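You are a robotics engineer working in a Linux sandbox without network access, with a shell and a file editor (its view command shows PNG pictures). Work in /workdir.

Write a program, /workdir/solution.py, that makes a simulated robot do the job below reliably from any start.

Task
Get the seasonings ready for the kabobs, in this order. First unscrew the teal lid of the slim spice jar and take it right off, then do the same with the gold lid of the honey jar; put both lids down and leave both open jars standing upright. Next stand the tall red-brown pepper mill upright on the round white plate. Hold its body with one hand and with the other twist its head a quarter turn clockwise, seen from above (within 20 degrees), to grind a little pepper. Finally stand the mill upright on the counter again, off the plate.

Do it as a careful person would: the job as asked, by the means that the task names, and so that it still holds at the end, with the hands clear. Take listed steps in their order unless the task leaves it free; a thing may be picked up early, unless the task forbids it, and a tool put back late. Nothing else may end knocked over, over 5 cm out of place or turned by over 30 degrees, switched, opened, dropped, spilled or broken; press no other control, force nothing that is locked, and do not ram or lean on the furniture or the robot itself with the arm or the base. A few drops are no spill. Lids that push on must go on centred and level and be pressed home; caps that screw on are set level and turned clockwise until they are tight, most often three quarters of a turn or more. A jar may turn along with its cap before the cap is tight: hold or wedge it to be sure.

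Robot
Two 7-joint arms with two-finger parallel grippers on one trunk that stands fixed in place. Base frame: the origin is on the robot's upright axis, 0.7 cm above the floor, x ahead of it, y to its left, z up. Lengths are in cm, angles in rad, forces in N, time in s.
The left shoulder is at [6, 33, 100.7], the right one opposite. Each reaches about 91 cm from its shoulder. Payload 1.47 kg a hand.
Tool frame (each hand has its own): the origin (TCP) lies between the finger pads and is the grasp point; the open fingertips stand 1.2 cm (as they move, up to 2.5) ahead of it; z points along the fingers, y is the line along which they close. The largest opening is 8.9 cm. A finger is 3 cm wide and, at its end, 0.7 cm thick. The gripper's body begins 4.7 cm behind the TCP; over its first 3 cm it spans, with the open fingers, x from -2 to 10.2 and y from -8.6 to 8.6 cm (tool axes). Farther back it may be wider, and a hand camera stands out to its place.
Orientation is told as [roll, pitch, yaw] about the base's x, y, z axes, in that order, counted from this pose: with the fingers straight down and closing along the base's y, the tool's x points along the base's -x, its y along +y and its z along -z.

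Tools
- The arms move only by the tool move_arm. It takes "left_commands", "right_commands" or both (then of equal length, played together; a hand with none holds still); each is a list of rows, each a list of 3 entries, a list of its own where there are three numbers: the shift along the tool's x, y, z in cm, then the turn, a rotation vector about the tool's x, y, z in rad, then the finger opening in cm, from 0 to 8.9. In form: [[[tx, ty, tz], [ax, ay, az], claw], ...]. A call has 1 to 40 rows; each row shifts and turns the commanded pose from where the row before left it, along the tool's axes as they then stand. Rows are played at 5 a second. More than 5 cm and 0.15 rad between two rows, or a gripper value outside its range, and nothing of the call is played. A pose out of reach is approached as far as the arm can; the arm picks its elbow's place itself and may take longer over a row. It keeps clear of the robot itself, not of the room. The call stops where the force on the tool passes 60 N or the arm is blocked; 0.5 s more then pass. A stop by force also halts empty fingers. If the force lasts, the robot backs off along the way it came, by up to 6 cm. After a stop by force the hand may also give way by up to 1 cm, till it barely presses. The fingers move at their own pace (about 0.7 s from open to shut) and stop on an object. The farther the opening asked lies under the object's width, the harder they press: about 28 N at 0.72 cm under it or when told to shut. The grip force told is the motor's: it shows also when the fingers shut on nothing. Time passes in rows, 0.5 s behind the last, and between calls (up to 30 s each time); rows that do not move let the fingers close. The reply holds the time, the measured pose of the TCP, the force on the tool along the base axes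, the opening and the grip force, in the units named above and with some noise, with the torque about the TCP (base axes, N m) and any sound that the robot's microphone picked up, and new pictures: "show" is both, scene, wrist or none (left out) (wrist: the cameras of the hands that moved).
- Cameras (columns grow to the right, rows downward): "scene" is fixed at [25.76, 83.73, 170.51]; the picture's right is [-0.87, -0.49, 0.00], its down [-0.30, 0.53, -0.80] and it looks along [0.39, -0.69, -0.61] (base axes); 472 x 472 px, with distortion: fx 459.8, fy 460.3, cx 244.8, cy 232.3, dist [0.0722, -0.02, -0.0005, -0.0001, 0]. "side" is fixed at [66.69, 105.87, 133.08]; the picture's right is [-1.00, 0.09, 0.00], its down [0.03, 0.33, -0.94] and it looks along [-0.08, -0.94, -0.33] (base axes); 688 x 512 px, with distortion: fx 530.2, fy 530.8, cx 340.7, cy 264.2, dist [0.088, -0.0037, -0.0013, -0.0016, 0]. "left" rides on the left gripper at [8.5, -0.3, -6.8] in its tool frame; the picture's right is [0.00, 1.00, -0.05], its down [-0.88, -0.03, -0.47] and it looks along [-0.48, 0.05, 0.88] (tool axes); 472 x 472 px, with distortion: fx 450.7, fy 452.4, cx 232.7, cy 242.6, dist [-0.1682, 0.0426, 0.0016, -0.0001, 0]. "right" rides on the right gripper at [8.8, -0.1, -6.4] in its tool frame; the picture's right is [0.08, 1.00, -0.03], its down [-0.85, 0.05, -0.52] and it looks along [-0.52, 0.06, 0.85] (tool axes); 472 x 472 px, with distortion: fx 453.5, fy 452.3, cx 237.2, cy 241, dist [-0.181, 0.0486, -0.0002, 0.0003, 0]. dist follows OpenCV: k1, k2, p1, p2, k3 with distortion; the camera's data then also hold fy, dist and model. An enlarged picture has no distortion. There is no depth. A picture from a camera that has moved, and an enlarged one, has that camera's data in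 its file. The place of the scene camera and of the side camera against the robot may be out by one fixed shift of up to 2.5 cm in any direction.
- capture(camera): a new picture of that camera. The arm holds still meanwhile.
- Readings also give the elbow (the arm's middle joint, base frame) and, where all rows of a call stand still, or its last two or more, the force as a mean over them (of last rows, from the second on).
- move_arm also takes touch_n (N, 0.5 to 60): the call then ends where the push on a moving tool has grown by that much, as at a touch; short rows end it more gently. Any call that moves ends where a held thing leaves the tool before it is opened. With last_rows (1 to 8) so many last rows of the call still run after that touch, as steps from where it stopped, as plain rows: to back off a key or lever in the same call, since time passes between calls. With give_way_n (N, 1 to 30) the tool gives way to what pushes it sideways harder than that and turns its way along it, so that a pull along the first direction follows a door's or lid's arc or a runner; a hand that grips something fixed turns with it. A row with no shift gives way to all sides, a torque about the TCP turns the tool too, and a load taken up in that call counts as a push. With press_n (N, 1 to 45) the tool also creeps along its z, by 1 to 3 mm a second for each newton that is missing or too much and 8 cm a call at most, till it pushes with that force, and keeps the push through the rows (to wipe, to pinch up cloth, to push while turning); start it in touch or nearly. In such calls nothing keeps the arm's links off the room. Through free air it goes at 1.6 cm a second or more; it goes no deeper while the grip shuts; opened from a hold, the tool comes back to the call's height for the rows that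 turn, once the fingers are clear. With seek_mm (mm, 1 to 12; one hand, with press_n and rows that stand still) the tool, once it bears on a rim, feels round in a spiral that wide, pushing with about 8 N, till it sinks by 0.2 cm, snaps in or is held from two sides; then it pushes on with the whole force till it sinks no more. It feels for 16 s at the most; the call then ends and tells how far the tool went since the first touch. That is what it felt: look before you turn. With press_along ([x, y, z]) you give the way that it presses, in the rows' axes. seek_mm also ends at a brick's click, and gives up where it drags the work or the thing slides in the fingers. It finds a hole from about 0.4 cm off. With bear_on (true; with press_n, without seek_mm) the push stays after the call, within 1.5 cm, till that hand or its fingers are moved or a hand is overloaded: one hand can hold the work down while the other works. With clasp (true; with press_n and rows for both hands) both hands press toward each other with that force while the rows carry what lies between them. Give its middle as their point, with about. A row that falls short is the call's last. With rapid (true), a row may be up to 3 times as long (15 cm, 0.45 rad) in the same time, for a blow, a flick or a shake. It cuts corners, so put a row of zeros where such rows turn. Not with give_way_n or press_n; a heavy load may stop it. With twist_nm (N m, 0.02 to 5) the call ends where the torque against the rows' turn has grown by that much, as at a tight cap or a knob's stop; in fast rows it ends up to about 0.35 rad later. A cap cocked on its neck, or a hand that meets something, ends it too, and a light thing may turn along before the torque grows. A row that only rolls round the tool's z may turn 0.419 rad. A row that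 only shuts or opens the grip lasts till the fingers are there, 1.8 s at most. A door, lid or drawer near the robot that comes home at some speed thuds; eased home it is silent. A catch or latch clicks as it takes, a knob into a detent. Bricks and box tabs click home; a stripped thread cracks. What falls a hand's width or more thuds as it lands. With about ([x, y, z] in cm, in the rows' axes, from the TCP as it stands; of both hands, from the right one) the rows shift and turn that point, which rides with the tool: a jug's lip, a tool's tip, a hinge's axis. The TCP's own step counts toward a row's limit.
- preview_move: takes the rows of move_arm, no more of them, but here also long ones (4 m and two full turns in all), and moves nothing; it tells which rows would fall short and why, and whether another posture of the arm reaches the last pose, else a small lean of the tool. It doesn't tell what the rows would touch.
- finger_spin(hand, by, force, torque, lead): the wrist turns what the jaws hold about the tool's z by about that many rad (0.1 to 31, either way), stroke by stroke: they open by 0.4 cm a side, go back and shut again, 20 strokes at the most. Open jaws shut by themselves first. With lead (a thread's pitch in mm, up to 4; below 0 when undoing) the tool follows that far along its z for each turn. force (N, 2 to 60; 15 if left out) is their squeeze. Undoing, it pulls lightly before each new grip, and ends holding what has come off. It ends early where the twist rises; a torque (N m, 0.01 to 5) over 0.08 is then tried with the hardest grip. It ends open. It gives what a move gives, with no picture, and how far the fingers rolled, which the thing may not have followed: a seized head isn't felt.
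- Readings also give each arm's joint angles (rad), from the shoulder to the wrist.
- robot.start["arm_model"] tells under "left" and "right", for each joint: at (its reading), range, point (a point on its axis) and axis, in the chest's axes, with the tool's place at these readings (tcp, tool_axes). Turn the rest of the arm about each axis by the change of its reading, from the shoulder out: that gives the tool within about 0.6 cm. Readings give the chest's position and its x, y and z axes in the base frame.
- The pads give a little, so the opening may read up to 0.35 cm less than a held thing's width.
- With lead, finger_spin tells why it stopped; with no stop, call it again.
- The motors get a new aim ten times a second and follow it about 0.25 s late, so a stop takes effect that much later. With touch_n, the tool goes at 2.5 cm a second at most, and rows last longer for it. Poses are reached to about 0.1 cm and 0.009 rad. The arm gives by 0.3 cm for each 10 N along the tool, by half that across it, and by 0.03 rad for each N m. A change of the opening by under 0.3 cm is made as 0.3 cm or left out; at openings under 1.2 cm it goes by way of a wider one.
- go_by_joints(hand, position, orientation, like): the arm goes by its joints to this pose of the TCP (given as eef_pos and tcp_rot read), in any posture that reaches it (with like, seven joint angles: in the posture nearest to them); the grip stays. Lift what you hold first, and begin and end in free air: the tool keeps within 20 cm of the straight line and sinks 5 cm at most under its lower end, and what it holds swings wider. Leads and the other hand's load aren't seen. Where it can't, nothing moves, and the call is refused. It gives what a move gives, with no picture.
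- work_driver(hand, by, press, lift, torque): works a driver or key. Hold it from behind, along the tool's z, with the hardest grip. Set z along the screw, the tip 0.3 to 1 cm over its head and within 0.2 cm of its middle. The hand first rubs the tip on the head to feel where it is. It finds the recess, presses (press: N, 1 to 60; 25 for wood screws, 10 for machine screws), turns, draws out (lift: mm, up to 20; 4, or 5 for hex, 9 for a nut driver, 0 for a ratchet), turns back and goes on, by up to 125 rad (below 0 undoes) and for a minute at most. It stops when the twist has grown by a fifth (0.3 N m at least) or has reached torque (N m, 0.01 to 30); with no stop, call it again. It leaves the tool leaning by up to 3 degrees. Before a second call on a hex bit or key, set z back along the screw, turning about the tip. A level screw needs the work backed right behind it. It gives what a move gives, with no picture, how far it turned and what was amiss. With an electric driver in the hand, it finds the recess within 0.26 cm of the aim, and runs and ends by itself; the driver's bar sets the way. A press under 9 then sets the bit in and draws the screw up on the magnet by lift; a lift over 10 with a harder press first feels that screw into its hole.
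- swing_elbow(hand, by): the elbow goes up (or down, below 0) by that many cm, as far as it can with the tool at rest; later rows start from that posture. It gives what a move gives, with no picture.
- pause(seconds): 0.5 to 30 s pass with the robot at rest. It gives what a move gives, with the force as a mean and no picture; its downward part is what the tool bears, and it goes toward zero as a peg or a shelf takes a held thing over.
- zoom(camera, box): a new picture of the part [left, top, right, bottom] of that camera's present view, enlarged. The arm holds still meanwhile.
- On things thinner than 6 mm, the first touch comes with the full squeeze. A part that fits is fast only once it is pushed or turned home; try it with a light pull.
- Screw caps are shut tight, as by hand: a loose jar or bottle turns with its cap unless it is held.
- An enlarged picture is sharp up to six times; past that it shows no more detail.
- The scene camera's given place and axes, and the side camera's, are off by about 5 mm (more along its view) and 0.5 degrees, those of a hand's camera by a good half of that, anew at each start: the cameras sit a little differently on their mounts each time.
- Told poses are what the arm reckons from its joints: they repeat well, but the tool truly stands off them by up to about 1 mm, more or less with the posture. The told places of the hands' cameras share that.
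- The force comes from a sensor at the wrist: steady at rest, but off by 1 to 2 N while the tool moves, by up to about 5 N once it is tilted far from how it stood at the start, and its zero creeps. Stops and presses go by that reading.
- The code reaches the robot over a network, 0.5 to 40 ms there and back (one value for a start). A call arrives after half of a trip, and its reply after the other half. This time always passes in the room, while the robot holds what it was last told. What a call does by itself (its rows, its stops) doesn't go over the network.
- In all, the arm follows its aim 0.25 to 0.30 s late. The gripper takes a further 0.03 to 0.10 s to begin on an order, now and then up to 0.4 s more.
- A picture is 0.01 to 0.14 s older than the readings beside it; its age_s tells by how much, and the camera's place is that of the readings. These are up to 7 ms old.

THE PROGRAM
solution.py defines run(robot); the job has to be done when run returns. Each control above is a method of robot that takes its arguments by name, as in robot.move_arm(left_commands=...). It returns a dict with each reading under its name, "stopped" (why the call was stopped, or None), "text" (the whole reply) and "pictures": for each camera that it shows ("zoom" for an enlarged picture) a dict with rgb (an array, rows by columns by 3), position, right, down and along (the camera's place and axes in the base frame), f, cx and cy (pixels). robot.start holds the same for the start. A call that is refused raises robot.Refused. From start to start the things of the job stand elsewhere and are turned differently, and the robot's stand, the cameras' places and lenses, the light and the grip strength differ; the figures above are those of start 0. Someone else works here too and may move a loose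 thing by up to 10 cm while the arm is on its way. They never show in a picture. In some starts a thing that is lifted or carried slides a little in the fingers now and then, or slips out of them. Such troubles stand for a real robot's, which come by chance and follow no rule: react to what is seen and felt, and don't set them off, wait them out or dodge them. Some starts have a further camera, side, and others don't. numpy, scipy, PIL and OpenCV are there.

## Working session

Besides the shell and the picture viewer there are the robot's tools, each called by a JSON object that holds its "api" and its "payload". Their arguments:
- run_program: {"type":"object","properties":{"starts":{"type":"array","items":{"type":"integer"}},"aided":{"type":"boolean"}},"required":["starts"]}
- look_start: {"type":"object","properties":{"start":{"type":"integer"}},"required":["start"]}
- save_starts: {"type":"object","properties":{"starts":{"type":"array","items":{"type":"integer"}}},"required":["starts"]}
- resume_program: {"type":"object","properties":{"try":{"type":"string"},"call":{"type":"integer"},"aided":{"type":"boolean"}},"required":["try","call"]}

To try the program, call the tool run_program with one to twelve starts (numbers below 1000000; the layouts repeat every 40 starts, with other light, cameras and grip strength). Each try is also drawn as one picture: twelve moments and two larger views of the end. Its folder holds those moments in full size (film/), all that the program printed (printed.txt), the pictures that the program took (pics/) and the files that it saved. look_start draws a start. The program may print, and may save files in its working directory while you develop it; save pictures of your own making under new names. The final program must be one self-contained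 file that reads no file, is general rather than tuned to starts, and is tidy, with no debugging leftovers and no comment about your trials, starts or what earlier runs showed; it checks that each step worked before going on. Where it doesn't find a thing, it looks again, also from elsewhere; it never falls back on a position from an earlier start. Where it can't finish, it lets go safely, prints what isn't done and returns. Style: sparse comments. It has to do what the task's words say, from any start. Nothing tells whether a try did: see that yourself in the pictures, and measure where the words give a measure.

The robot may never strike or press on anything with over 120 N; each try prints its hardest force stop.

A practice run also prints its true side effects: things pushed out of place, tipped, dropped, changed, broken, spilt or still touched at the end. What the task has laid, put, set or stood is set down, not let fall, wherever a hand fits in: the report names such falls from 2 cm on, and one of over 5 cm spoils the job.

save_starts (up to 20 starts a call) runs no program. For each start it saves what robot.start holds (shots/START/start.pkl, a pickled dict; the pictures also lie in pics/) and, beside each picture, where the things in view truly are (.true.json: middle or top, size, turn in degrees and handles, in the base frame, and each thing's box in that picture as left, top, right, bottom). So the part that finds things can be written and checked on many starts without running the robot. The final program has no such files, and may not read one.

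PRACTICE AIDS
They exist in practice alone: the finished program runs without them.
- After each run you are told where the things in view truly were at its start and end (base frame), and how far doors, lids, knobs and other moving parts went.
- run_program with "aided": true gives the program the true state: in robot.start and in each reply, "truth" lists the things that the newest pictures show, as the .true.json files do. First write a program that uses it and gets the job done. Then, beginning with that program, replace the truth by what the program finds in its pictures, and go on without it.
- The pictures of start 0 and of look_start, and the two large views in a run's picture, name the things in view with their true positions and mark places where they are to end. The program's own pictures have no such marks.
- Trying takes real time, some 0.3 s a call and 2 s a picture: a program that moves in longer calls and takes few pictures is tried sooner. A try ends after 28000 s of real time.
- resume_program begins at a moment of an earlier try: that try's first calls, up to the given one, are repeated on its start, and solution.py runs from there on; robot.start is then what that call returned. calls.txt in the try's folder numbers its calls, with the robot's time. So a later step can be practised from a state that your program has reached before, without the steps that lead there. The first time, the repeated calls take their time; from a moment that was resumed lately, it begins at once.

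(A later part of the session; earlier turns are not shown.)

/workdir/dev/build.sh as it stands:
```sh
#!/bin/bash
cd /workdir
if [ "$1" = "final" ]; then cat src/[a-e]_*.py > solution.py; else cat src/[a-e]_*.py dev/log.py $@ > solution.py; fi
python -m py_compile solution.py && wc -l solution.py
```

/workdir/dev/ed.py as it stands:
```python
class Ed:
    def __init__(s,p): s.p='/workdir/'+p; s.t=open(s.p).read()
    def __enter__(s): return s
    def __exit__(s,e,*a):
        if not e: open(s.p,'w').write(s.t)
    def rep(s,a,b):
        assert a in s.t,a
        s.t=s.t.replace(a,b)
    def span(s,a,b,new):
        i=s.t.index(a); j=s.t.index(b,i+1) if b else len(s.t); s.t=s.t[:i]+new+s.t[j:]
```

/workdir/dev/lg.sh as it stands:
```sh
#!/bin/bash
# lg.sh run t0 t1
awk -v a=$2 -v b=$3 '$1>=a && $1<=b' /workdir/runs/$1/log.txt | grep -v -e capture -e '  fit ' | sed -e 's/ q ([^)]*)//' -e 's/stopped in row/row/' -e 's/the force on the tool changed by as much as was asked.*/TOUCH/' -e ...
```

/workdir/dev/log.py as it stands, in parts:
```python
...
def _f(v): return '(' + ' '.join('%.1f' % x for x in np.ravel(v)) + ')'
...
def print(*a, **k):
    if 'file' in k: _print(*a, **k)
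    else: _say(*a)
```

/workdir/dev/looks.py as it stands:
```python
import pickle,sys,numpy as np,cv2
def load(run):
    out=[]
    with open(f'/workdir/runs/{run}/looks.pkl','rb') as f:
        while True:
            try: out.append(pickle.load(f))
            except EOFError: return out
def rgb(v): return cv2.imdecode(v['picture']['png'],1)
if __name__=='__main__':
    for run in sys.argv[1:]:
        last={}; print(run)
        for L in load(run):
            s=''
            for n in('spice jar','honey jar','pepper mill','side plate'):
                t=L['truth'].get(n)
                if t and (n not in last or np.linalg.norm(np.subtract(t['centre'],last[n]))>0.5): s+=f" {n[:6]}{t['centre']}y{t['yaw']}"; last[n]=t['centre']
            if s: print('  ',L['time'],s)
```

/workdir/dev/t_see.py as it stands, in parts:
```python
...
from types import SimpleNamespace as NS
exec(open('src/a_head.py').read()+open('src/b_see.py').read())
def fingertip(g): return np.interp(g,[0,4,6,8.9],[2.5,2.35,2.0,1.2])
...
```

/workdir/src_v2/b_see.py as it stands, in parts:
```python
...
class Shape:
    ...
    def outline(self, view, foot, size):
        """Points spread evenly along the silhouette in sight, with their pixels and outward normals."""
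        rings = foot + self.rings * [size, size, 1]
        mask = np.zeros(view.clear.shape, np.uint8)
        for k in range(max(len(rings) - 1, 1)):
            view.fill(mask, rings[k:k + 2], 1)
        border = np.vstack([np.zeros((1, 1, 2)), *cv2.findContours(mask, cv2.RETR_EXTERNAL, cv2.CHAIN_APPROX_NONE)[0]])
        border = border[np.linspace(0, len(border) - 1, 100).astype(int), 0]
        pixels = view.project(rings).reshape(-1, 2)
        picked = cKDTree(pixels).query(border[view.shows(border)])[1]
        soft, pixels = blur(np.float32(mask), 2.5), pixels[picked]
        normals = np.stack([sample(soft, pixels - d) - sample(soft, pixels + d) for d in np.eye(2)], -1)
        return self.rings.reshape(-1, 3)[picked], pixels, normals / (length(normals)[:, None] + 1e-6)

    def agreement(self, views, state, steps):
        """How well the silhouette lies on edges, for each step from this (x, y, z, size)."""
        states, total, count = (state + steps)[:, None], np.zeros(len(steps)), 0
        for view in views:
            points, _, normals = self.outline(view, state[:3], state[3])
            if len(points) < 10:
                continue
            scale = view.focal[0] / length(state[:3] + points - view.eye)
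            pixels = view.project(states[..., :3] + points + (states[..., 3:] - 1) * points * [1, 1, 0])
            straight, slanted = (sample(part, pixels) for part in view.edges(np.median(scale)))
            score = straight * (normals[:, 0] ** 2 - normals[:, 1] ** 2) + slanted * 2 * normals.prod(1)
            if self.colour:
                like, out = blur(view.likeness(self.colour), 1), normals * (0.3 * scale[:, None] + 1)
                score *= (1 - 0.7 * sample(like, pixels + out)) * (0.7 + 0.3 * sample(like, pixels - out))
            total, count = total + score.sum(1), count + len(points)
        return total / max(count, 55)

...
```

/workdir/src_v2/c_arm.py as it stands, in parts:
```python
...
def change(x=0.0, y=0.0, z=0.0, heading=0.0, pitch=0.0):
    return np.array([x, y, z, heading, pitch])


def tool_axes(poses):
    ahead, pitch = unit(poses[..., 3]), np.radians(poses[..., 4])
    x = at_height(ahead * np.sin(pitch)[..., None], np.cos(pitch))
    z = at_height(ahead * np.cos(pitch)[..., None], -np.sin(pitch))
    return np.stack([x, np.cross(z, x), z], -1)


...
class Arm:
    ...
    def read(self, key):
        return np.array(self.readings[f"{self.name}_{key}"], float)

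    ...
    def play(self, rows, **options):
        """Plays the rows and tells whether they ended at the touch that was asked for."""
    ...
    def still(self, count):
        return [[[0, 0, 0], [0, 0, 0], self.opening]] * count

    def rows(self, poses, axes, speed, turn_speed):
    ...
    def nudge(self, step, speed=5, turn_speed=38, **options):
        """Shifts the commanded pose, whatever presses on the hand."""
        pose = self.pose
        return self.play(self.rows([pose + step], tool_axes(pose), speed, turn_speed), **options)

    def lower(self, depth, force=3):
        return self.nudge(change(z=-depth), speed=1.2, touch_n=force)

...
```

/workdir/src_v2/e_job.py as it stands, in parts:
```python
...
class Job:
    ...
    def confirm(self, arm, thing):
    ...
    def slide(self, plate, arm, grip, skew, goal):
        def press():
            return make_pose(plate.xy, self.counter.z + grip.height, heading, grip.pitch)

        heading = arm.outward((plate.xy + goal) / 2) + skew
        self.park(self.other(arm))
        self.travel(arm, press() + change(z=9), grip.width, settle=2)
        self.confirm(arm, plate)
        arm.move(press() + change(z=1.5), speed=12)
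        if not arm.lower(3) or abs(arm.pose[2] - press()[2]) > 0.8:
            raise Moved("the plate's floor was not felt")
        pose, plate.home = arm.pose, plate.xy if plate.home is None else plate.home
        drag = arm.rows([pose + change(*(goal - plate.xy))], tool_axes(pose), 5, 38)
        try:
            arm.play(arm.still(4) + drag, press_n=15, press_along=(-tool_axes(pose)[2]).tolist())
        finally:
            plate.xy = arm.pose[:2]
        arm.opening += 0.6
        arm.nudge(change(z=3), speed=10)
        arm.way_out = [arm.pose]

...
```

View /workdir/runs/013_start1/film.png

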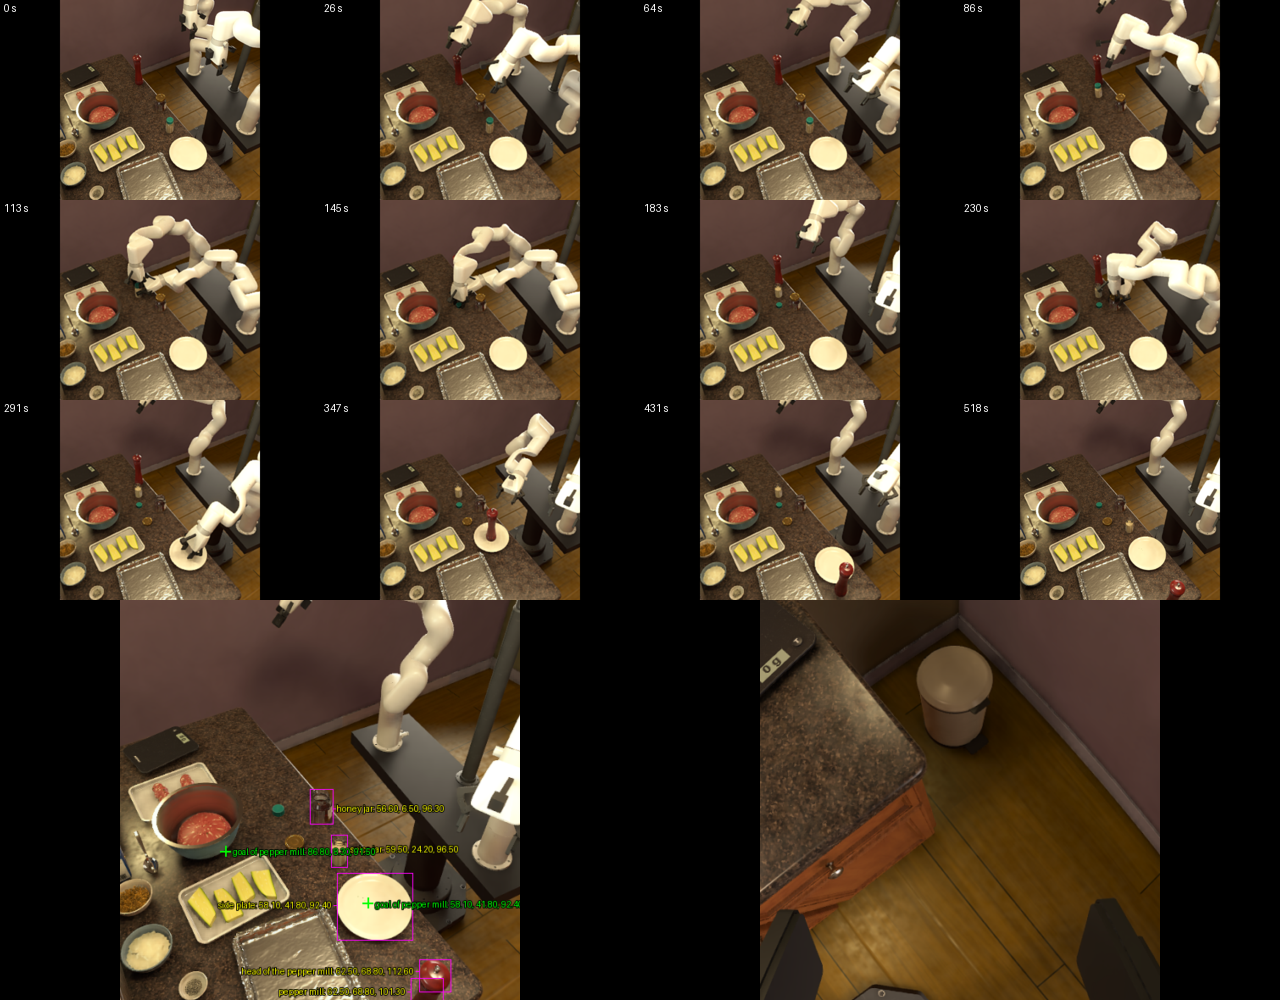

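```bash
cd /workdir && dev/lg.sh 013_start1 407 437 190; python dev/looks.py 013_start1 | tail -6; grep -h -A1 press_n runs/013_*/log.txt | sed -e 's/ q ([^)]*)//' | cut -c1-170 | grep -v '^--'
```

```text
 407.7 #231 l 9  (51.15 53.54 127.61 24.69 47.20) gap 8.88 F (0.4 0.4 -0.6) T (-0.06 -0.01 -0.06)  
 407.7    locate pepper mill True (61.69 58.77) ERR (-0.11 -0.03) z 91.50
 407.7 ## plan slide c20 plate left h3.3 p60 0 (60.9 29.4) (57.7 42.1) cpu 0
 411.2 #233 l 14  (46.04 11.68 127.70 -27.67 47.09) gap 8.88 F (0.8 0.3 -0.7) T (-0.12 0.04 -0.08)  
 411.2    locate honey jar True (56.63 6.52) ERR (0.03 0.02) z 91.50
 413.3 #235 l 7  (48.96 29.86 127.76 -3.51 46.80) gap 8.88 F (0.7 0.1 -0.5) T (-0.06 0.02 -0.05)  
 413.3    locate plate True (60.86 29.41) ERR (-0.04 -0.09) z 91.50
 416.0 #237 l 10  (60.86 29.34 103.76 2.90 59.86) gap 5.02 F (0.7 0.1 -0.6) T (-0.04 0.05 -0.04)  
 416.0    locate plate True (60.86 29.47) ERR (-0.04 -0.03) z 91.50
 417.5 #239 l 4  (60.86 29.51 96.33 3.01 59.98) gap 5.02 F (0.7 0.4 -0.4) T (-0.07 0.07 -0.05)  
 419.9 #240 l 13 touch3 (60.85 29.39 94.82 3.07 59.98) gap 5.02 F (0.7 0.2 0.0) T (-0.03 0.06 -0.01) row 9 (left hand): TOUCH
 424.0 #241 l 18 press15 (58.28 41.36 94.27 2.41 59.06) gap 5.12 F (1.4 -9.3 17.8) T (-0.27 0.09 -0.03)  
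 425.0 #242 l 2  (57.72 42.06 95.97 3.01 60.03) gap 5.64 F (0.9 0.2 -0.8) T (-0.07 0.05 -0.03)  
 427.1 #243 l 8  (57.85 42.17 120.78 2.87 60.26) gap 5.61 F (0.8 0.1 -0.7) T (-0.04 0.04 -0.03)  
 429.1 #244 l 7  (46.60 39.13 127.73 9.03 46.68) gap 8.88 F (0.7 0.2 -0.6) T (-0.06 0.02 -0.04)  
 429.1    locate plate True (58.11 49.01) ERR (-0.09 0.01) z 91.50
 431.2 #246 l 5  (40.45 43.15 127.58 17.22 37.69) gap 8.88 F (0.7 0.3 -0.5) T (-0.05 0.00 -0.05)  
 431.2    locate plate True (58.17 49.01) ERR (-0.03 0.01) z 91.50
 431.2 ## plan carry c15 pepper mill left h11.5 p14 0 (61.7 58.8) (62.6 68.9) cpu 0
 433.7 #248 l 7  (51.12 53.57 127.78 24.77 46.97) gap 8.88 F (0.4 0.2 -0.5) T (-0.05 -0.01 -0.03)  
 433.7    locate pepper mill True (62.09 60.95) ERR (-0.01 0.05) z 91.50
 436.1 #250 l 7  (40.19 49.63 127.52 26.26 30.01) gap 8.88 F (0.6 0.3 -0.5) T (-0.03 0.00 -0.04)  
 436.1    locate pepper mill True (62.18 60.95) ERR (0.08 0.05) z 91.50
 436.1 ## plan carry c14 pepper mill left h11.5 p14 0 (62.2 61.0) (62.6 68.9) cpu 0
   335.9  pepper[60.9, 29.3, 101.9]y134.0
   407.7  pepper[61.8, 58.8, 101.3]y171.0
   429.1  pepper[62.1, 60.9, 101.3]y171.0 side p[58.2, 49.0, 92.4]y-99.0
   458.4  pepper[62.5, 68.8, 101.3]y177.0
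   476.1  side p[58.1, 41.8, 92.4]y-100.0
   508.3  spice [59.5, 24.2, 96.5]y-24.0
 295.9 #177 l move 18 {'press_n': 15} (61.18 28.43 94.76 2.25 58.77) gap 5.12 F (-2.1 0.8 15.7) T (-0.07 0.09 -0.08)  
 296.9 #178 l move 2  (60.91 28.48 96.48 2.12 59.80) gap 5.61 F (0.4 0.7 -0.5) T (-0.11 0.01 -0.06)  
 424.0 #241 l move 18 {'press_n': 15} (58.28 41.36 94.27 2.41 59.06) gap 5.12 F (1.4 -9.3 17.8) T (-0.27 0.09 -0.03)  
 425.0 #242 l move 2  (57.72 42.06 95.97 3.01 60.03) gap 5.64 F (0.9 0.2 -0.8) T (-0.07 0.05 -0.03)  
 471.0 #271 l move 11 {'press_n': 15} (58.05 42.17 94.88 13.52 59.17) gap 4.46 F (0.1 2.6 15.3) T (0.00 0.08 0.03)  
 472.0 #272 l move 2  (57.77 42.07 96.76 13.50 60.09) gap 5.61 F (0.5 0.5 -0.6) T (-0.10 0.02 -0.04)  
 321.2 #182 l move 36 {'press_n': 15} (65.98 24.89 94.80 6.56 59.17) gap 4.81 F (-0.3 2.4 14.6) T (0.08 0.01 -0.04)  
 322.1 #183 l move 2  (65.72 24.86 96.44 6.45 60.21) gap 5.59 F (-0.8 0.8 0.3) T (-0.12 -0.09 -0.04)  
 538.2 #297 l move 34 {'press_n': 15} (69.02 56.01 94.79 7.63 58.89) gap 4.76 F (-0.9 1.8 14.6) T (-0.21 -0.12 -0.08)  
 539.2 #298 l move 2  (68.79 55.80 96.27 7.48 59.98) gap 5.57 F (-0.9 1.3 0.0) T (-0.18 -0.13 -0.07)  
 338.1 #188 l move 28 {'press_n': 15} (68.05 26.04 94.22 4.39 58.83) gap 5.15 F (-0.4 1.3 15.6) T (0.09 0.01 -0.02)  
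 339.1 #189 l move 2  (67.76 26.02 95.68 4.45 59.98) gap 5.57 F (-0.2 0.4 -0.1) T (-0.02 0.01 -0.02)  
 471.5 #252 l move 28 {'press_n': 15} (65.18 49.42 94.20 4.71 59.00) gap 5.15 F (-0.5 0.3 16.1) T (-0.16 0.00 -0.05)  
 472.5 #253 l move 2  (64.88 49.44 95.79 4.70 59.98) gap 5.57 F (-0.6 0.6 0.0) T (-0.06 -0.04 -0.04)  
 335.6 #181 l move 35 {'press_n': 15} (58.07 26.10 94.11 9.43 59.12) gap 4.84 F (-0.2 0.9 15.9) T (0.00 -0.06 -0.04)  
 336.6 #182 l move 2  (57.70 26.18 95.78 9.49 60.26) gap 5.56 F (-0.4 0.4 -0.8) T (-0.03 -0.10 -0.02)  
 495.4 #264 l move 38 {'press_n': 15} (53.63 56.34 94.13 7.08 59.00) gap 5.08 F (-0.3 -0.3 15.5) T (-0.30 -0.16 -0.04)  
 496.4 #265 l move 2  (53.37 56.27 95.83 7.05 59.75) gap 5.56 F (-0.5 0.7 -0.5) T (-0.09 -0.08 -0.05)  
```

```bash
cd /workdir && sed -n 239,243p runs/013_start1/calls.txt | cut -c1-150; cat > dev/e9.py <<'E'

def resumed(robot, name):
    robot.start.setdefault("arm_model", {"left": {"point": [[6, 33, 0]], "axis": [[0, 0, 1]]}, "right": {"point": [[6, -33, 0]], "axis": [[0, 0, 1]]}})
    rd = dict(robot.start)
    robot.start["pictures"] = robot.capture(camera=name)["pictures"]
    return Arm(robot, rd, name)

def run(robot):
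    a = resumed(robot, "left"); a.opening = 5
    def look(tag):
        r = robot.capture(camera="scene")
        t = [t for t in r["truth"] if t["name"] == "side plate"]
        print(tag, _f(a.pose), a.read("finger_gap"), _f(a.read("wrist_force")), t and (t[0]["centre"], t[0]["tilt"], t[0]["yaw"]))
    look("touch")
    pose = a.pose
    drag = a.rows([pose + change(-3.1, 12.6)], tool_axes(pose), 5, 38)
    a.play(a.still(4) + drag, press_n=15, press_along=(-tool_axes(pose)[2]).tolist()); look("dragged"); robot.capture(camera="left")
    a.play(a.still(2)); look("waited")
    a.opening += 0.6
    a.nudge(change(z=3), speed=10); look("lifted")
    a.play(a.still(5)); look("later")
E
dev/build.sh dev/e9.py
```

```text
239 417.5 s move_arm
240 419.9 s move_arm
241 424.0 s move_arm
242 425.0 s move_arm
243 427.1 s move_arm
1514 solution.py
```

{"api": "resume_program", "payload": {"try": "013_start1", "call": 240, "aided": true}}

```text
start 1: the program ran to its end; ended at 428 s after 11 calls; force stops 0; side effects: spice jar was pushed out of place; picture: runs/014_start1/film.png
truly, at the start (base frame, cm): spice jar middle [59.5, 24.5, 96.5], turned -29.0 degrees; honey jar middle [56.5, 6.4, 96.3], turned -72.0 degrees; pepper mill middle [59.7, -21.6, 101.3], turned 94.0 degrees; side plate middle [57.7, 42.1, 92.4], turned -82.0 degrees; head of the pepper mill middle [59.7, -21.6, 112.6], turned to -0.0 degrees (shut 0.0, open 360.0); long counter top [86.8, 8.3, 91.5], turned 6.0 degrees; lid middle [59.5, 24.5, 100.9], turned -29.0 degrees; lid middle [56.5, 6.4, 100.7], turned -72.0 degrees
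truly, at the end (base frame, cm): spice jar middle [64.9, -9.4, 96.5], turned -49.0 degrees; honey jar middle [56.6, 6.5, 96.3], turned -71.0 degrees; pepper mill middle [62.4, 61.5, 101.3], turned 164.0 degrees; side plate middle [57.5, 49.9, 92.4], turned -91.0 degrees; head of the pepper mill middle [62.4, 61.5, 112.6], turned to 90.1 degrees (shut 0.0, open 360.0); long counter top [86.8, 8.3, 91.5], turned 6.0 degrees; cutlery drawer middle [66.1, 50.6, 76.8], slid to 0.0 (shut 0.0, open 36.0); spare baking sheet middle [83.3, 51.9, 92.7], turned -4.0 degrees; zucchini strip middle [81.4, 23.2, 92.7], turned 89.0 degrees; lid middle [68.5, 13.3, 92.2], turned 167.0 degrees; zucchini strip middle [87.5, 21.4, 92.7], turned 94.0 degrees; zucchini tray middle [90.2, 22.9, 92.4], turned 6.0 degrees; zucchini strip middle [92.8, 24.5, 92.7], turned 99.0 degrees; baking drawer middle [70.9, 7.3, 76.7], slid to 0.0 (shut 0.0, open 36.0); foil drawer middle [58.9, 49.8, 53.6], slid to 7.19 (shut 0.0, open 36.0); lid middle [68.0, -0.9, 92.4], turned -102.0 degrees
truly, parts that move: head of the pepper mill turns from 0 (shut) to 360 (open) degrees: -0 at the start, -0 to 90.1 on the way, 90.1 at the end; kitchen scale tare button slides from 0 (shut) to 2 (open) mm: -0 at the start, -0 to -0 on the way, -0 at the end; baking drawer slides from 0 (shut) to 360 (open) mm: 0 at the start, 0 to 0 on the way, 0 at the end; cutlery drawer slides from 0 (shut) to 360 (open) mm: 0 at the start, 0 to 0 on the way, 0 at the end; pantry drawer slides from 0 (shut) to 360 (open) mm: 0 at the start, 0 to 0 on the way, 0 at the end; foil drawer slides from 0 (shut) to 360 (open) mm: 71.9 at the start, 71.9 to 71.9 on the way, 71.9 at the end
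0 touch (60.9 29.4 94.8 3.0 60.0) 5.02 (0.7 0.2 0.0) ([58.9, 38.1, 92.4], 0, -75.0)
424 dragged (58.3 41.8 94.2 2.8 59.0) 5.35 (2.9 -3.5 15.8) ([57.6, 49.7, 92.5], 0, -90.0)
425 waited (58.3 41.8 94.2 2.7 59.2) 5.28 (2.5 -3.8 15.8) ([57.6, 49.7, 92.5], 0, -90.0)
426 lifted (57.9 42.1 96.0 2.6 60.0) 5.61 (0.8 0.2 -0.4) ([57.5, 49.9, 92.4], 0, -91.0)
428 later (57.9 42.1 96.0 2.6 60.1) 5.61 (0.8 0.1 -0.7) ([57.5, 49.9, 92.4], 0, -91.0)
```

```bash
cd /workdir && python - <<'E'
s=open('dev/e9.py').read()
s=s[:s.index('    look("touch")')]+'''    look("in the air"); robot.capture(camera="left")
    a.lower(3); look("touch"); robot.capture(camera="left")
'''
open('dev/e10.py','w').write(s)
E
dev/build.sh dev/e10.py
```

```text
1508 solution.py
```

{"api": "resume_program", "payload": {"try": "013_start1", "call": 239, "aided": true}}

```text
start 1: the program ran to its end; ended at 420 s after 6 calls; force stops 0; side effects: spice jar was pushed out of place; plate is still touched; picture: runs/015_start1/film.png
truly, at the start (base frame, cm): spice jar middle [59.5, 24.5, 96.5], turned -29.0 degrees; honey jar middle [56.5, 6.4, 96.3], turned -72.0 degrees; pepper mill middle [59.7, -21.6, 101.3], turned 94.0 degrees; side plate middle [57.7, 42.1, 92.4], turned -82.0 degrees; head of the pepper mill middle [59.7, -21.6, 112.6], turned to -0.0 degrees (shut 0.0, open 360.0); long counter top [86.8, 8.3, 91.5], turned 6.0 degrees; lid middle [59.5, 24.5, 100.9], turned -29.0 degrees; lid middle [56.5, 6.4, 100.7], turned -72.0 degrees
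truly, at the end (base frame, cm): spice jar middle [64.9, -9.4, 96.5], turned -49.0 degrees; honey jar middle [56.6, 6.5, 96.3], turned -71.0 degrees; pepper mill middle [61.8, 58.8, 101.3], turned 171.0 degrees; side plate middle [58.9, 38.1, 92.4], turned -75.0 degrees; head of the pepper mill middle [61.8, 58.8, 112.6], turned to 90.1 degrees (shut 0.0, open 360.0); long counter top [86.8, 8.3, 91.5], turned 6.0 degrees; lid middle [68.5, 13.3, 92.2], turned 167.0 degrees; zucchini strip middle [81.4, 23.2, 92.7], turned 89.0 degrees; zucchini strip middle [87.5, 21.4, 92.7], turned 94.0 degrees; cutlery drawer middle [66.1, 50.6, 76.8], slid to 0.0 (shut 0.0, open 36.0); zucchini tray middle [90.2, 22.9, 92.4], turned 6.0 degrees; baking drawer middle [70.9, 7.3, 76.7], slid to 0.0 (shut 0.0, open 36.0); lid middle [68.0, -0.9, 92.4], turned -102.0 degrees; spare baking sheet middle [83.3, 51.9, 92.7], turned -4.0 degrees; zucchini strip middle [92.8, 24.5, 92.7], turned 99.0 degrees; zucchini strip middle [98.5, 22.7, 92.7], turned 104.0 degrees
truly, parts that move: head of the pepper mill turns from 0 (shut) to 360 (open) degrees: -0 at the start, -0 to 90.1 on the way, 90.1 at the end; kitchen scale tare button slides from 0 (shut) to 2 (open) mm: -0 at the start, -0 to -0 on the way, -0 at the end; baking drawer slides from 0 (shut) to 360 (open) mm: 0 at the start, 0 to 0 on the way, 0 at the end; cutlery drawer slides from 0 (shut) to 360 (open) mm: 0 at the start, 0 to 0 on the way, 0 at the end; pantry drawer slides from 0 (shut) to 360 (open) mm: 0 at the start, 0 to 0 on the way, 0 at the end; foil drawer slides from 0 (shut) to 360 (open) mm: 71.9 at the start, 71.9 to 71.9 on the way, 71.9 at the end
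0 in the air (60.9 29.5 96.3 3.0 60.0) 5.02 (0.7 0.4 -0.4) ([58.9, 38.1, 92.4], 0, -75.0)
420 touch (60.9 29.4 94.8 2.9 60.0) 5.02 (0.8 0.0 -0.3) ([58.9, 38.1, 92.4], 0, -75.0)
```

```bash
cd /workdir && export OMP_NUM_THREADS=1 OPENBLAS_NUM_THREADS=1 && PYTHONPATH=dev python - <<'E'
from ed import Ed
with Ed('src/b_see.py') as e:
    e.rep('''        states, total, count = (state + steps)[:, None], np.zeros(len(steps)), 0
        for view in views:
            points, _, normals = self.outline(view, state[:3], state[3])
''','''        states, total, count = (state + steps)[:, None], np.zeros(len(steps)), 0
        for view in views:
            points, _, normals = self.outline(view, state[:3], state[3])
''')
    e.rep("np.linspace(0, len(border) - 1, 100)","np.linspace(0, len(border) - 1, max(100, len(border) // 8))")
with Ed('src/e_job.py') as e:
    e.rep('''        pose, plate.home = arm.pose, plate.xy if plate.home is None else plate.home
        drag = arm.rows([pose + change(*(goal - plate.xy))], tool_axes(pose), 5, 38)
''','''        pose, start = arm.pose, plate.xy
        self.confirm(arm, plate)
        plate.home = start if plate.home is None else plate.home
        drag = arm.rows([pose + change(*(goal - start))], tool_axes(pose), 5, 38)
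''')
E
dev/build.sh dev/keep.py
```

```text
1521 solution.py
```

{"api": "run_program", "payload": {"starts": [7,11,22,23,35,37,38,12,18,28], "aided": true}}

```text
start 7: the program ran to its end; ended at 484 s after 263 calls; force stops 0; side effects: none; picture: runs/016_start7/film.png
truly, at the start (base frame, cm): spice jar middle [65.1, 16.8, 95.9], turned -8.0 degrees; honey jar middle [68.3, 5.1, 95.7], turned 107.0 degrees; pepper mill middle [69.9, -7.1, 100.7], turned 14.0 degrees; side plate middle [60.8, 42.9, 91.8], turned 140.0 degrees; head of the pepper mill middle [69.9, -7.1, 112.0], turned to -0.0 degrees (shut 0.0, open 360.0); long counter top [86.5, 4.5, 90.9], turned 3.0 degrees; lid middle [65.1, 16.8, 100.3], turned -8.0 degrees; lid middle [68.3, 5.1, 100.1], turned 107.0 degrees
truly, at the end (base frame, cm): spice jar middle [64.9, 16.6, 95.9], turned -2.0 degrees; honey jar middle [68.4, 4.8, 95.7], turned 107.0 degrees; pepper mill middle [57.3, 60.9, 100.7], turned 71.0 degrees; side plate middle [61.0, 43.0, 91.8], turned 140.0 degrees; head of the pepper mill middle [57.3, 60.9, 112.0], turned to 89.9 degrees (shut 0.0, open 360.0); long counter top [86.5, 4.5, 90.9], turned 3.0 degrees; lid middle [65.3, 63.4, 91.6], turned 46.0 degrees
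truly, parts that move: head of the pepper mill turns from 0 (shut) to 360 (open) degrees: -0 at the start, -0 to 89.9 on the way, 89.9 at the end; kitchen scale tare button slides from 0 (shut) to 2 (open) mm: -0 at the start, -0 to -0 on the way, -0 at the end; baking drawer slides from 0 (shut) to 360 (open) mm: 0 at the start, 0 to 0 on the way, 0 at the end; cutlery drawer slides from 0 (shut) to 360 (open) mm: 33.4 at the start, 33.4 to 33.4 on the way, 33.4 at the end; pantry drawer slides from 0 (shut) to 360 (open) mm: 0 at the start, 0 to 0 on the way, 0 at the end; foil drawer slides from 0 (shut) to 360 (open) mm: 70.7 at the start, 70.7 to 70.7 on the way, 70.7 at the end
484 Done.

start 11: the program ran to its end; ended at 443 s after 249 calls; force stops 0; side effects: none; picture: runs/016_start11/film.png
truly, at the start (base frame, cm): spice jar middle [69.3, -5.1, 96.5], turned 18.0 degrees; honey jar middle [58.4, -10.0, 96.3], turned 142.0 degrees; pepper mill middle [56.7, -28.8, 101.3], turned 128.0 degrees; side plate middle [59.3, 30.7, 92.4], turned -105.0 degrees; head of the pepper mill middle [56.7, -28.8, 112.6], turned to -0.0 degrees (shut 0.0, open 360.0); long counter top [85.9, -6.7, 91.5], turned -2.0 degrees; lid middle [58.4, -10.0, 100.7], turned 142.0 degrees; lid middle [69.3, -5.1, 100.9], turned 18.0 degrees
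truly, at the end (base frame, cm): spice jar middle [69.6, -5.0, 96.5], turned 18.0 degrees; honey jar middle [58.4, -9.7, 96.3], turned 143.0 degrees; pepper mill middle [63.5, 51.6, 101.3], turned -162.0 degrees; side plate middle [59.3, 30.8, 92.4], turned -105.0 degrees; head of the pepper mill middle [63.5, 51.6, 112.6], turned to 90.0 degrees (shut 0.0, open 360.0); long counter top [85.9, -6.7, 91.5], turned -2.0 degrees
truly, parts that move: head of the pepper mill turns from 0 (shut) to 360 (open) degrees: -0 at the start, -0 to 90 on the way, 90 at the end; kitchen scale tare button slides from 0 (shut) to 2 (open) mm: -0 at the start, -0 to -0 on the way, -0 at the end; baking drawer slides from 0 (shut) to 360 (open) mm: 0 at the start, 0 to 0 on the way, 0 at the end; cutlery drawer slides from 0 (shut) to 360 (open) mm: 0 at the start, 0 to 0 on the way, 0 at the end; pantry drawer slides from 0 (shut) to 360 (open) mm: 0 at the start, 0 to 0 on the way, 0 at the end
443 Done.

start 22: the program ran to its end; ended at 547 s after 301 calls; force stops 0; side effects: none; picture: runs/016_start22/film.png
truly, at the start (base frame, cm): spice jar middle [50.3, -44.7, 97.3], turned -17.0 degrees; honey jar middle [40.3, -38.4, 97.1], turned 81.0 degrees; pepper mill middle [42.9, -55.9, 102.2], turned 118.0 degrees; side plate middle [70.8, -12.4, 93.3], turned -37.0 degrees; head of the pepper mill middle [42.9, -55.9, 113.5], turned to -0.0 degrees (shut 0.0, open 360.0); long counter top [61.4, -60.1, 92.3], turned -44.0 degrees; lid middle [40.3, -38.4, 101.6], turned 81.0 degrees; lid middle [50.3, -44.7, 101.8], turned -17.0 degrees; mixing bowl middle [57.7, -69.4, 98.1], turned -44.0 degrees; raw kabob mix middle [57.7, -69.4, 94.9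]; zucchini strip middle [68.8, -47.1, 93.5], turned 38.0 degrees
truly, at the end (base frame, cm): spice jar middle [50.3, -44.9, 97.3], turned -19.0 degrees; honey jar middle [40.2, -38.4, 97.1], turned 81.0 degrees; pepper mill middle [84.1, -1.5, 102.2], turned 177.0 degrees; side plate middle [70.7, -12.6, 93.3], turned -37.0 degrees; head of the pepper mill middle [84.1, -1.5, 113.5], turned to 89.7 degrees (shut 0.0, open 360.0); long counter top [61.4, -60.1, 92.3], turned -44.0 degrees; mixing bowl middle [57.7, -69.4, 98.1], turned -44.0 degrees; raw kabob mix middle [57.7, -69.4, 94.9]; lid middle [52.1, -30.8, 93.0], turned 25.0 degrees; zucchini strip middle [68.8, -47.1, 93.5], turned 38.0 degrees; raw beef kabob middle [39.2, -83.3, 94.0]; zucchini strip middle [71.3, -52.9, 93.6], turned 43.0 degrees
truly, parts that move: head of the pepper mill turns from 0 (shut) to 360 (open) degrees: -0 at the start, -0 to 89.7 on the way, 89.7 at the end; kitchen scale tare button slides from 0 (shut) to 2 (open) mm: -0 at the start, -0 to -0 on the way, -0 at the end; baking drawer slides from 0 (shut) to 360 (open) mm: 0 at the start, 0 to 0 on the way, 0 at the end; cutlery drawer slides from 0 (shut) to 360 (open) mm: 0 at the start, 0 to 0 on the way, 0 at the end; foil drawer slides from 0 (shut) to 360 (open) mm: 0 at the start, 0 to 0 on the way, 0 at the end
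280 Setback: the plate is not where it was
300 Setback: the plate is not where it was
322 Setback: the plate is not where it was
341 Setback: the plate is not where it was
363 Setback: the plate is not where it was
386 Setback: the plate is not where it was
547 Done.

start 23: the program ran to its end; ended at 633 s after 352 calls; force stops 0; side effects: none; picture: runs/016_start23/film.png
truly, at the start (base frame, cm): spice jar middle [74.6, 8.3, 96.5], turned -170.0 degrees; honey jar middle [64.4, 3.7, 96.3], turned 88.0 degrees; pepper mill middle [65.6, -9.5, 101.4], turned 104.0 degrees; side plate middle [66.6, 39.5, 92.5], turned 59.0 degrees; head of the pepper mill middle [65.6, -9.5, 112.7], turned to -0.0 degrees (shut 0.0, open 360.0); long counter top [88.2, 0.2, 91.5], turned 1.0 degrees; lid middle [64.4, 3.7, 100.8], turned 88.0 degrees
truly, at the end (base frame, cm): spice jar middle [74.7, 8.2, 96.5], turned -170.0 degrees; honey jar middle [64.7, 3.7, 96.3], turned 108.0 degrees; pepper mill middle [63.5, 56.3, 101.4], turned 157.0 degrees; side plate middle [66.8, 39.3, 92.5], turned 58.0 degrees; head of the pepper mill middle [63.5, 56.3, 112.7], turned to 89.4 degrees (shut 0.0, open 360.0); long counter top [88.2, 0.2, 91.5], turned 1.0 degrees
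truly, parts that move: head of the pepper mill turns from 0 (shut) to 360 (open) degrees: -0 at the start, -0 to 89.4 on the way, 89.4 at the end; kitchen scale tare button slides from 0 (shut) to 2 (open) mm: -0 at the start, -0 to -0 on the way, -0 at the end; baking drawer slides from 0 (shut) to 360 (open) mm: 0 at the start, 0 to 0 on the way, 0 at the end; pantry drawer slides from 0 (shut) to 360 (open) mm: 0 at the start, 0 to 0 on the way, 0 at the end; cutlery drawer slides from 0 (shut) to 360 (open) mm: 0 at the start, 0 to 0 on the way, 0 at the end; foil drawer slides from 0 (shut) to 360 (open) mm: 66.8 at the start, 66.8 to 66.8 on the way, 66.8 at the end
633 Done.

start 35: the program ran to its end; ended at 500 s after 271 calls; force stops 0; side effects: none; picture: runs/016_start35/film.png
truly, at the start (base frame, cm): spice jar middle [65.8, 22.1, 96.7], turned 5.0 degrees; honey jar middle [60.7, 2.6, 96.5], turned -167.0 degrees; pepper mill middle [70.8, -8.9, 101.5], turned 115.0 degrees; side plate middle [64.2, 43.1, 92.7], turned 76.0 degrees; head of the pepper mill middle [70.8, -8.9, 112.8], turned to -0.0 degrees (shut 0.0, open 360.0); long counter top [88.5, 0.4, 91.7], turned 0.0 degrees; lid middle [60.7, 2.6, 101.0], turned -167.0 degrees; lid middle [65.8, 22.1, 101.2], turned 5.0 degrees
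truly, at the end (base frame, cm): spice jar middle [65.9, 22.1, 96.7], turned -8.0 degrees; honey jar middle [60.8, 2.5, 96.5], turned -167.0 degrees; pepper mill middle [72.1, 74.4, 101.5], turned 178.0 degrees; side plate middle [64.7, 41.9, 92.7], turned 75.0 degrees; head of the pepper mill middle [72.1, 74.4, 112.8], turned to 89.9 degrees (shut 0.0, open 360.0); long counter top [88.5, 0.4, 91.7], turned 0.0 degrees
truly, parts that move: head of the pepper mill turns from 0 (shut) to 360 (open) degrees: -0 at the start, -0 to 89.9 on the way, 89.9 at the end; kitchen scale tare button slides from 0 (shut) to 2 (open) mm: -0 at the start, -0 to -0 on the way, -0 at the end; baking drawer slides from 0 (shut) to 360 (open) mm: 0 at the start, 0 to 0 on the way, 0 at the end; cutlery drawer slides from 0 (shut) to 360 (open) mm: 56.1 at the start, 56.1 to 56.1 on the way, 56.1 at the end; foil drawer slides from 0 (shut) to 360 (open) mm: 0 at the start, 0 to 0 on the way, 0 at the end
449 Setback: the left hand fell short of its aim
500 Done.

start 37: the program ran to its end; ended at 492 s after 261 calls; force stops 0; side effects: none; picture: runs/016_start37/film.png
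truly, at the start (base frame, cm): spice jar middle [59.1, 29.0, 95.7], turned 136.0 degrees; honey jar middle [53.9, 16.0, 95.5], turned -144.0 degrees; pepper mill middle [63.4, -5.1, 100.5], turned -45.0 degrees; side plate middle [60.7, 57.1, 91.7], turned 19.0 degrees; head of the pepper mill middle [63.4, -5.1, 111.8], turned to -0.0 degrees (shut 0.0, open 360.0); long counter top [86.2, 6.4, 90.7], turned 5.0 degrees; lid middle [53.9, 16.0, 99.9], turned -144.0 degrees; lid middle [59.1, 29.0, 100.1], turned 136.0 degrees
truly, at the end (base frame, cm): spice jar middle [59.3, 29.1, 95.7], turned 137.0 degrees; honey jar middle [54.0, 15.9, 95.5], turned -145.0 degrees; pepper mill middle [64.8, 72.9, 100.5], turned 13.0 degrees; side plate middle [61.0, 56.4, 91.7], turned 18.0 degrees; head of the pepper mill middle [64.8, 72.9, 111.8], turned to 90.2 degrees (shut 0.0, open 360.0); long counter top [86.2, 6.4, 90.7], turned 5.0 degrees
truly, parts that move: head of the pepper mill turns from 0 (shut) to 360 (open) degrees: -0 at the start, -0 to 90.2 on the way, 90.2 at the end; kitchen scale tare button slides from 0 (shut) to 2 (open) mm: -0 at the start, -0 to -0 on the way, -0 at the end; baking drawer slides from 0 (shut) to 360 (open) mm: 0 at the start, 0 to 0 on the way, 0 at the end; pantry drawer slides from 0 (shut) to 360 (open) mm: 0 at the start, 0 to 0 on the way, 0 at the end; cutlery drawer slides from 0 (shut) to 360 (open) mm: 60.1 at the start, 60.1 to 60.1 on the way, 60.1 at the end; foil drawer slides from 0 (shut) to 360 (open) mm: 32.3 at the start, 32.3 to 32.3 on the way, 32.3 at the end
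492 Done.

start 38: the program ran to its end; ended at 360 s after 189 calls; force stops 0; side effects: none; picture: runs/016_start38/film.png
truly, at the start (base frame, cm): spice jar middle [61.0, -35.5, 97.1], turned -153.0 degrees; honey jar middle [47.7, -37.7, 96.9], turned 95.0 degrees; pepper mill middle [20.7, -70.4, 101.9], turned 116.0 degrees; side plate middle [66.4, -16.6, 93.1], turned -137.0 degrees; head of the pepper mill middle [20.7, -70.4, 113.2], turned to -0.0 degrees (shut 0.0, open 360.0); long counter top [62.0, -59.6, 92.1], turned -41.0 degrees; lid middle [47.7, -37.7, 101.4], turned 95.0 degrees; lid middle [61.0, -35.5, 101.6], turned -153.0 degrees; mixing bowl middle [58.8, -69.1, 97.9], turned -41.0 degrees; raw kabob mix middle [58.8, -69.1, 94.7]; zucchini strip middle [68.8, -45.0, 93.3], turned 38.0 degrees
truly, at the end (base frame, cm): spice jar middle [60.2, -33.0, 97.1], turned -150.0 degrees; honey jar middle [47.6, -37.8, 96.9], turned 95.0 degrees; pepper mill middle [79.1, -1.8, 101.9], turned -147.0 degrees; side plate middle [66.4, -16.6, 93.1], turned -137.0 degrees; head of the pepper mill middle [79.1, -1.8, 113.2], turned to 89.4 degrees (shut 0.0, open 360.0); long counter top [62.0, -59.6, 92.1], turned -41.0 degrees; lid middle [41.4, -48.8, 92.8], turned 69.0 degrees; mixing bowl middle [58.8, -69.1, 97.9], turned -41.0 degrees; lid middle [55.3, -44.7, 93.0], turned 156.0 degrees; raw kabob mix middle [58.8, -69.1, 94.7]; zucchini strip middle [68.8, -45.0, 93.3], turned 38.0 degrees
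truly, parts that move: head of the pepper mill turns from 0 (shut) to 360 (open) degrees: -0 at the start, -0 to 89.4 on the way, 89.4 at the end; kitchen scale tare button slides from 0 (shut) to 2 (open) mm: -0 at the start, -0 to -0 on the way, -0 at the end; baking drawer slides from 0 (shut) to 360 (open) mm: 0 at the start, 0 to 0 on the way, 0 at the end; cutlery drawer slides from 0 (shut) to 360 (open) mm: 53.8 at the start, 53.8 to 53.8 on the way, 53.8 at the end; pantry drawer slides from 0 (shut) to 360 (open) mm: 0 at the start, 0 to 0 on the way, 0 at the end
360 Done.

start 12: the program did not end by itself; ended at 309 s after 173 calls; force stops 0; side effects: spice jar was pushed out of place; picture: runs/016_start12/film.png
truly, at the start (base frame, cm): spice jar middle [59.6, 5.2, 95.9], turned 32.0 degrees; honey jar middle [65.7, -1.2, 95.7], turned 158.0 degrees; pepper mill middle [71.1, -25.8, 100.7], turned -94.0 degrees; side plate middle [70.3, 26.9, 91.8], turned -109.0 degrees; head of the pepper mill middle [71.1, -25.8, 112.0], turned to 0.0 degrees (shut 0.0, open 360.0); long counter top [87.9, -15.3, 90.9], turned -6.0 degrees; lid middle [59.6, 5.2, 100.3], turned 32.0 degrees; lid middle [65.7, -1.2, 100.1], turned 158.0 degrees
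truly, at the end (base frame, cm): spice jar middle [59.4, -34.2, 95.9], turned 12.0 degrees; honey jar middle [63.8, -10.3, 95.7], turned 150.0 degrees; pepper mill middle [71.1, -25.8, 100.7], turned -94.0 degrees; side plate middle [70.3, 26.9, 91.8], turned -109.0 degrees; head of the pepper mill middle [71.1, -25.8, 112.0], turned to 0.0 degrees (shut 0.0, open 360.0); long counter top [87.9, -15.3, 90.9], turned -6.0 degrees; lid middle [59.0, -20.2, 91.6], turned -23.0 degrees; lid middle [66.7, -41.0, 91.8], turned -43.0 degrees; raw beef kabob middle [84.7, -47.2, 92.6]; mixing bowl middle [90.7, -24.9, 96.6], turned -6.0 degrees; baking drawer middle [72.1, -12.8, 76.1], slid to 0.0 (shut 0.0, open 36.0); raw kabob mix middle [90.7, -24.9, 93.5]; pantry drawer middle [67.2, -56.6, 76.1], slid to 0.0 (shut 0.0, open 36.0); kabob tray middle [89.1, -47.9, 91.8], turned -6.0 degrees; raw beef kabob middle [93.0, -48.7, 92.6]; zucchini strip middle [85.7, -0.5, 92.1], turned 76.0 degrees
truly, parts that move: head of the pepper mill turns from 0 (shut) to 360 (open) degrees: 0 at the start, 0 to 0 on the way, 0 at the end; kitchen scale tare button slides from 0 (shut) to 2 (open) mm: -0 at the start, -0 to -0 on the way, -0 at the end; baking drawer slides from 0 (shut) to 360 (open) mm: 0 at the start, 0 to 0 on the way, 0 at the end; cutlery drawer slides from 0 (shut) to 360 (open) mm: 0 at the start, 0 to 0 on the way, 0 at the end; pantry drawer slides from 0 (shut) to 360 (open) mm: 0 at the start, 0 to 0 on the way, 0 at the end
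104 Setback: the spice jar is not where it was

start 18: the program ran to its end; ended at 544 s after 283 calls; force stops 0; side effects: none; picture: runs/016_start18/film.png
truly, at the start (base frame, cm): spice jar middle [59.1, 28.6, 95.6], turned 172.0 degrees; honey jar middle [71.0, 4.2, 95.4], turned -28.0 degrees; pepper mill middle [68.8, -6.9, 100.4], turned -157.0 degrees; side plate middle [64.7, 55.9, 91.5], turned 57.0 degrees; head of the pepper mill middle [68.8, -6.9, 111.7], turned to -0.0 degrees (shut 0.0, open 360.0); long counter top [87.4, 2.1, 90.6], turned 2.0 degrees; lid middle [71.0, 4.2, 99.8], turned -28.0 degrees; lid middle [59.1, 28.6, 100.0], turned 172.0 degrees
truly, at the end (base frame, cm): spice jar middle [59.1, 28.6, 95.6], turned -172.0 degrees; honey jar middle [71.2, 4.1, 95.4], turned -29.0 degrees; pepper mill middle [71.2, -11.6, 100.4], turned -156.0 degrees; side plate middle [64.7, 56.5, 91.5], turned 57.0 degrees; head of the pepper mill middle [71.2, -11.6, 111.7], turned to 89.7 degrees (shut 0.0, open 360.0); long counter top [87.4, 2.1, 90.6], turned 2.0 degrees
truly, parts that move: head of the pepper mill turns from 0 (shut) to 360 (open) degrees: -0 at the start, -0 to 89.7 on the way, 89.7 at the end; kitchen scale tare button slides from 0 (shut) to 2 (open) mm: -0 at the start, -0 to -0 on the way, -0 at the end; baking drawer slides from 0 (shut) to 360 (open) mm: 0 at the start, 0 to 0 on the way, 0 at the end; cutlery drawer slides from 0 (shut) to 360 (open) mm: 0 at the start, 0 to 0 on the way, 0 at the end; pantry drawer slides from 0 (shut) to 360 (open) mm: 0 at the start, 0 to 0 on the way, 0 at the end; foil drawer slides from 0 (shut) to 360 (open) mm: 37.5 at the start, 37.5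 to 37.5 on the way, 37.5 at the end
544 Done.

start 28: the program ran to its end; ended at 444 s after 241 calls; force stops 0; side effects: none; picture: runs/016_start28/film.png
truly, at the start (base frame, cm): spice jar middle [67.0, 7.6, 97.1], turned -144.0 degrees; honey jar middle [57.9, -3.0, 96.9], turned -89.0 degrees; pepper mill middle [62.8, -22.1, 101.9], turned -16.0 degrees; side plate middle [65.8, 30.3, 93.0], turned 15.0 degrees; head of the pepper mill middle [62.8, -22.1, 113.2], turned to -0.0 degrees (shut 0.0, open 360.0); long counter top [90.0, -8.1, 92.1], turned 6.0 degrees; lid middle [57.9, -3.0, 101.3], turned -89.0 degrees; lid middle [67.0, 7.6, 101.5], turned -144.0 degrees
truly, at the end (base frame, cm): spice jar middle [67.2, 7.7, 97.1], turned -137.0 degrees; honey jar middle [58.0, -2.9, 96.9], turned -88.0 degrees; pepper mill middle [67.6, 51.2, 101.9], turned 35.0 degrees; side plate middle [65.8, 30.3, 93.0], turned 15.0 degrees; head of the pepper mill middle [67.6, 51.2, 113.2], turned to 90.0 degrees (shut 0.0, open 360.0); long counter top [90.0, -8.1, 92.1], turned 6.0 degrees
truly, parts that move: head of the pepper mill turns from 0 (shut) to 360 (open) degrees: -0 at the start, -0 to 90 on the way, 90 at the end; kitchen scale tare button slides from 0 (shut) to 2 (open) mm: -0 at the start, -0 to -0 on the way, -0 at the end; baking drawer slides from 0 (shut) to 360 (open) mm: 0 at the start, 0 to 0 on the way, 0 at the end; pantry drawer slides from 0 (shut) to 360 (open) mm: 0 at the start, 0 to 0 on the way, 0 at the end; cutlery drawer slides from 0 (shut) to 360 (open) mm: 0 at the start, 0 to 0 on the way, 0 at the end
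444 Done.
```

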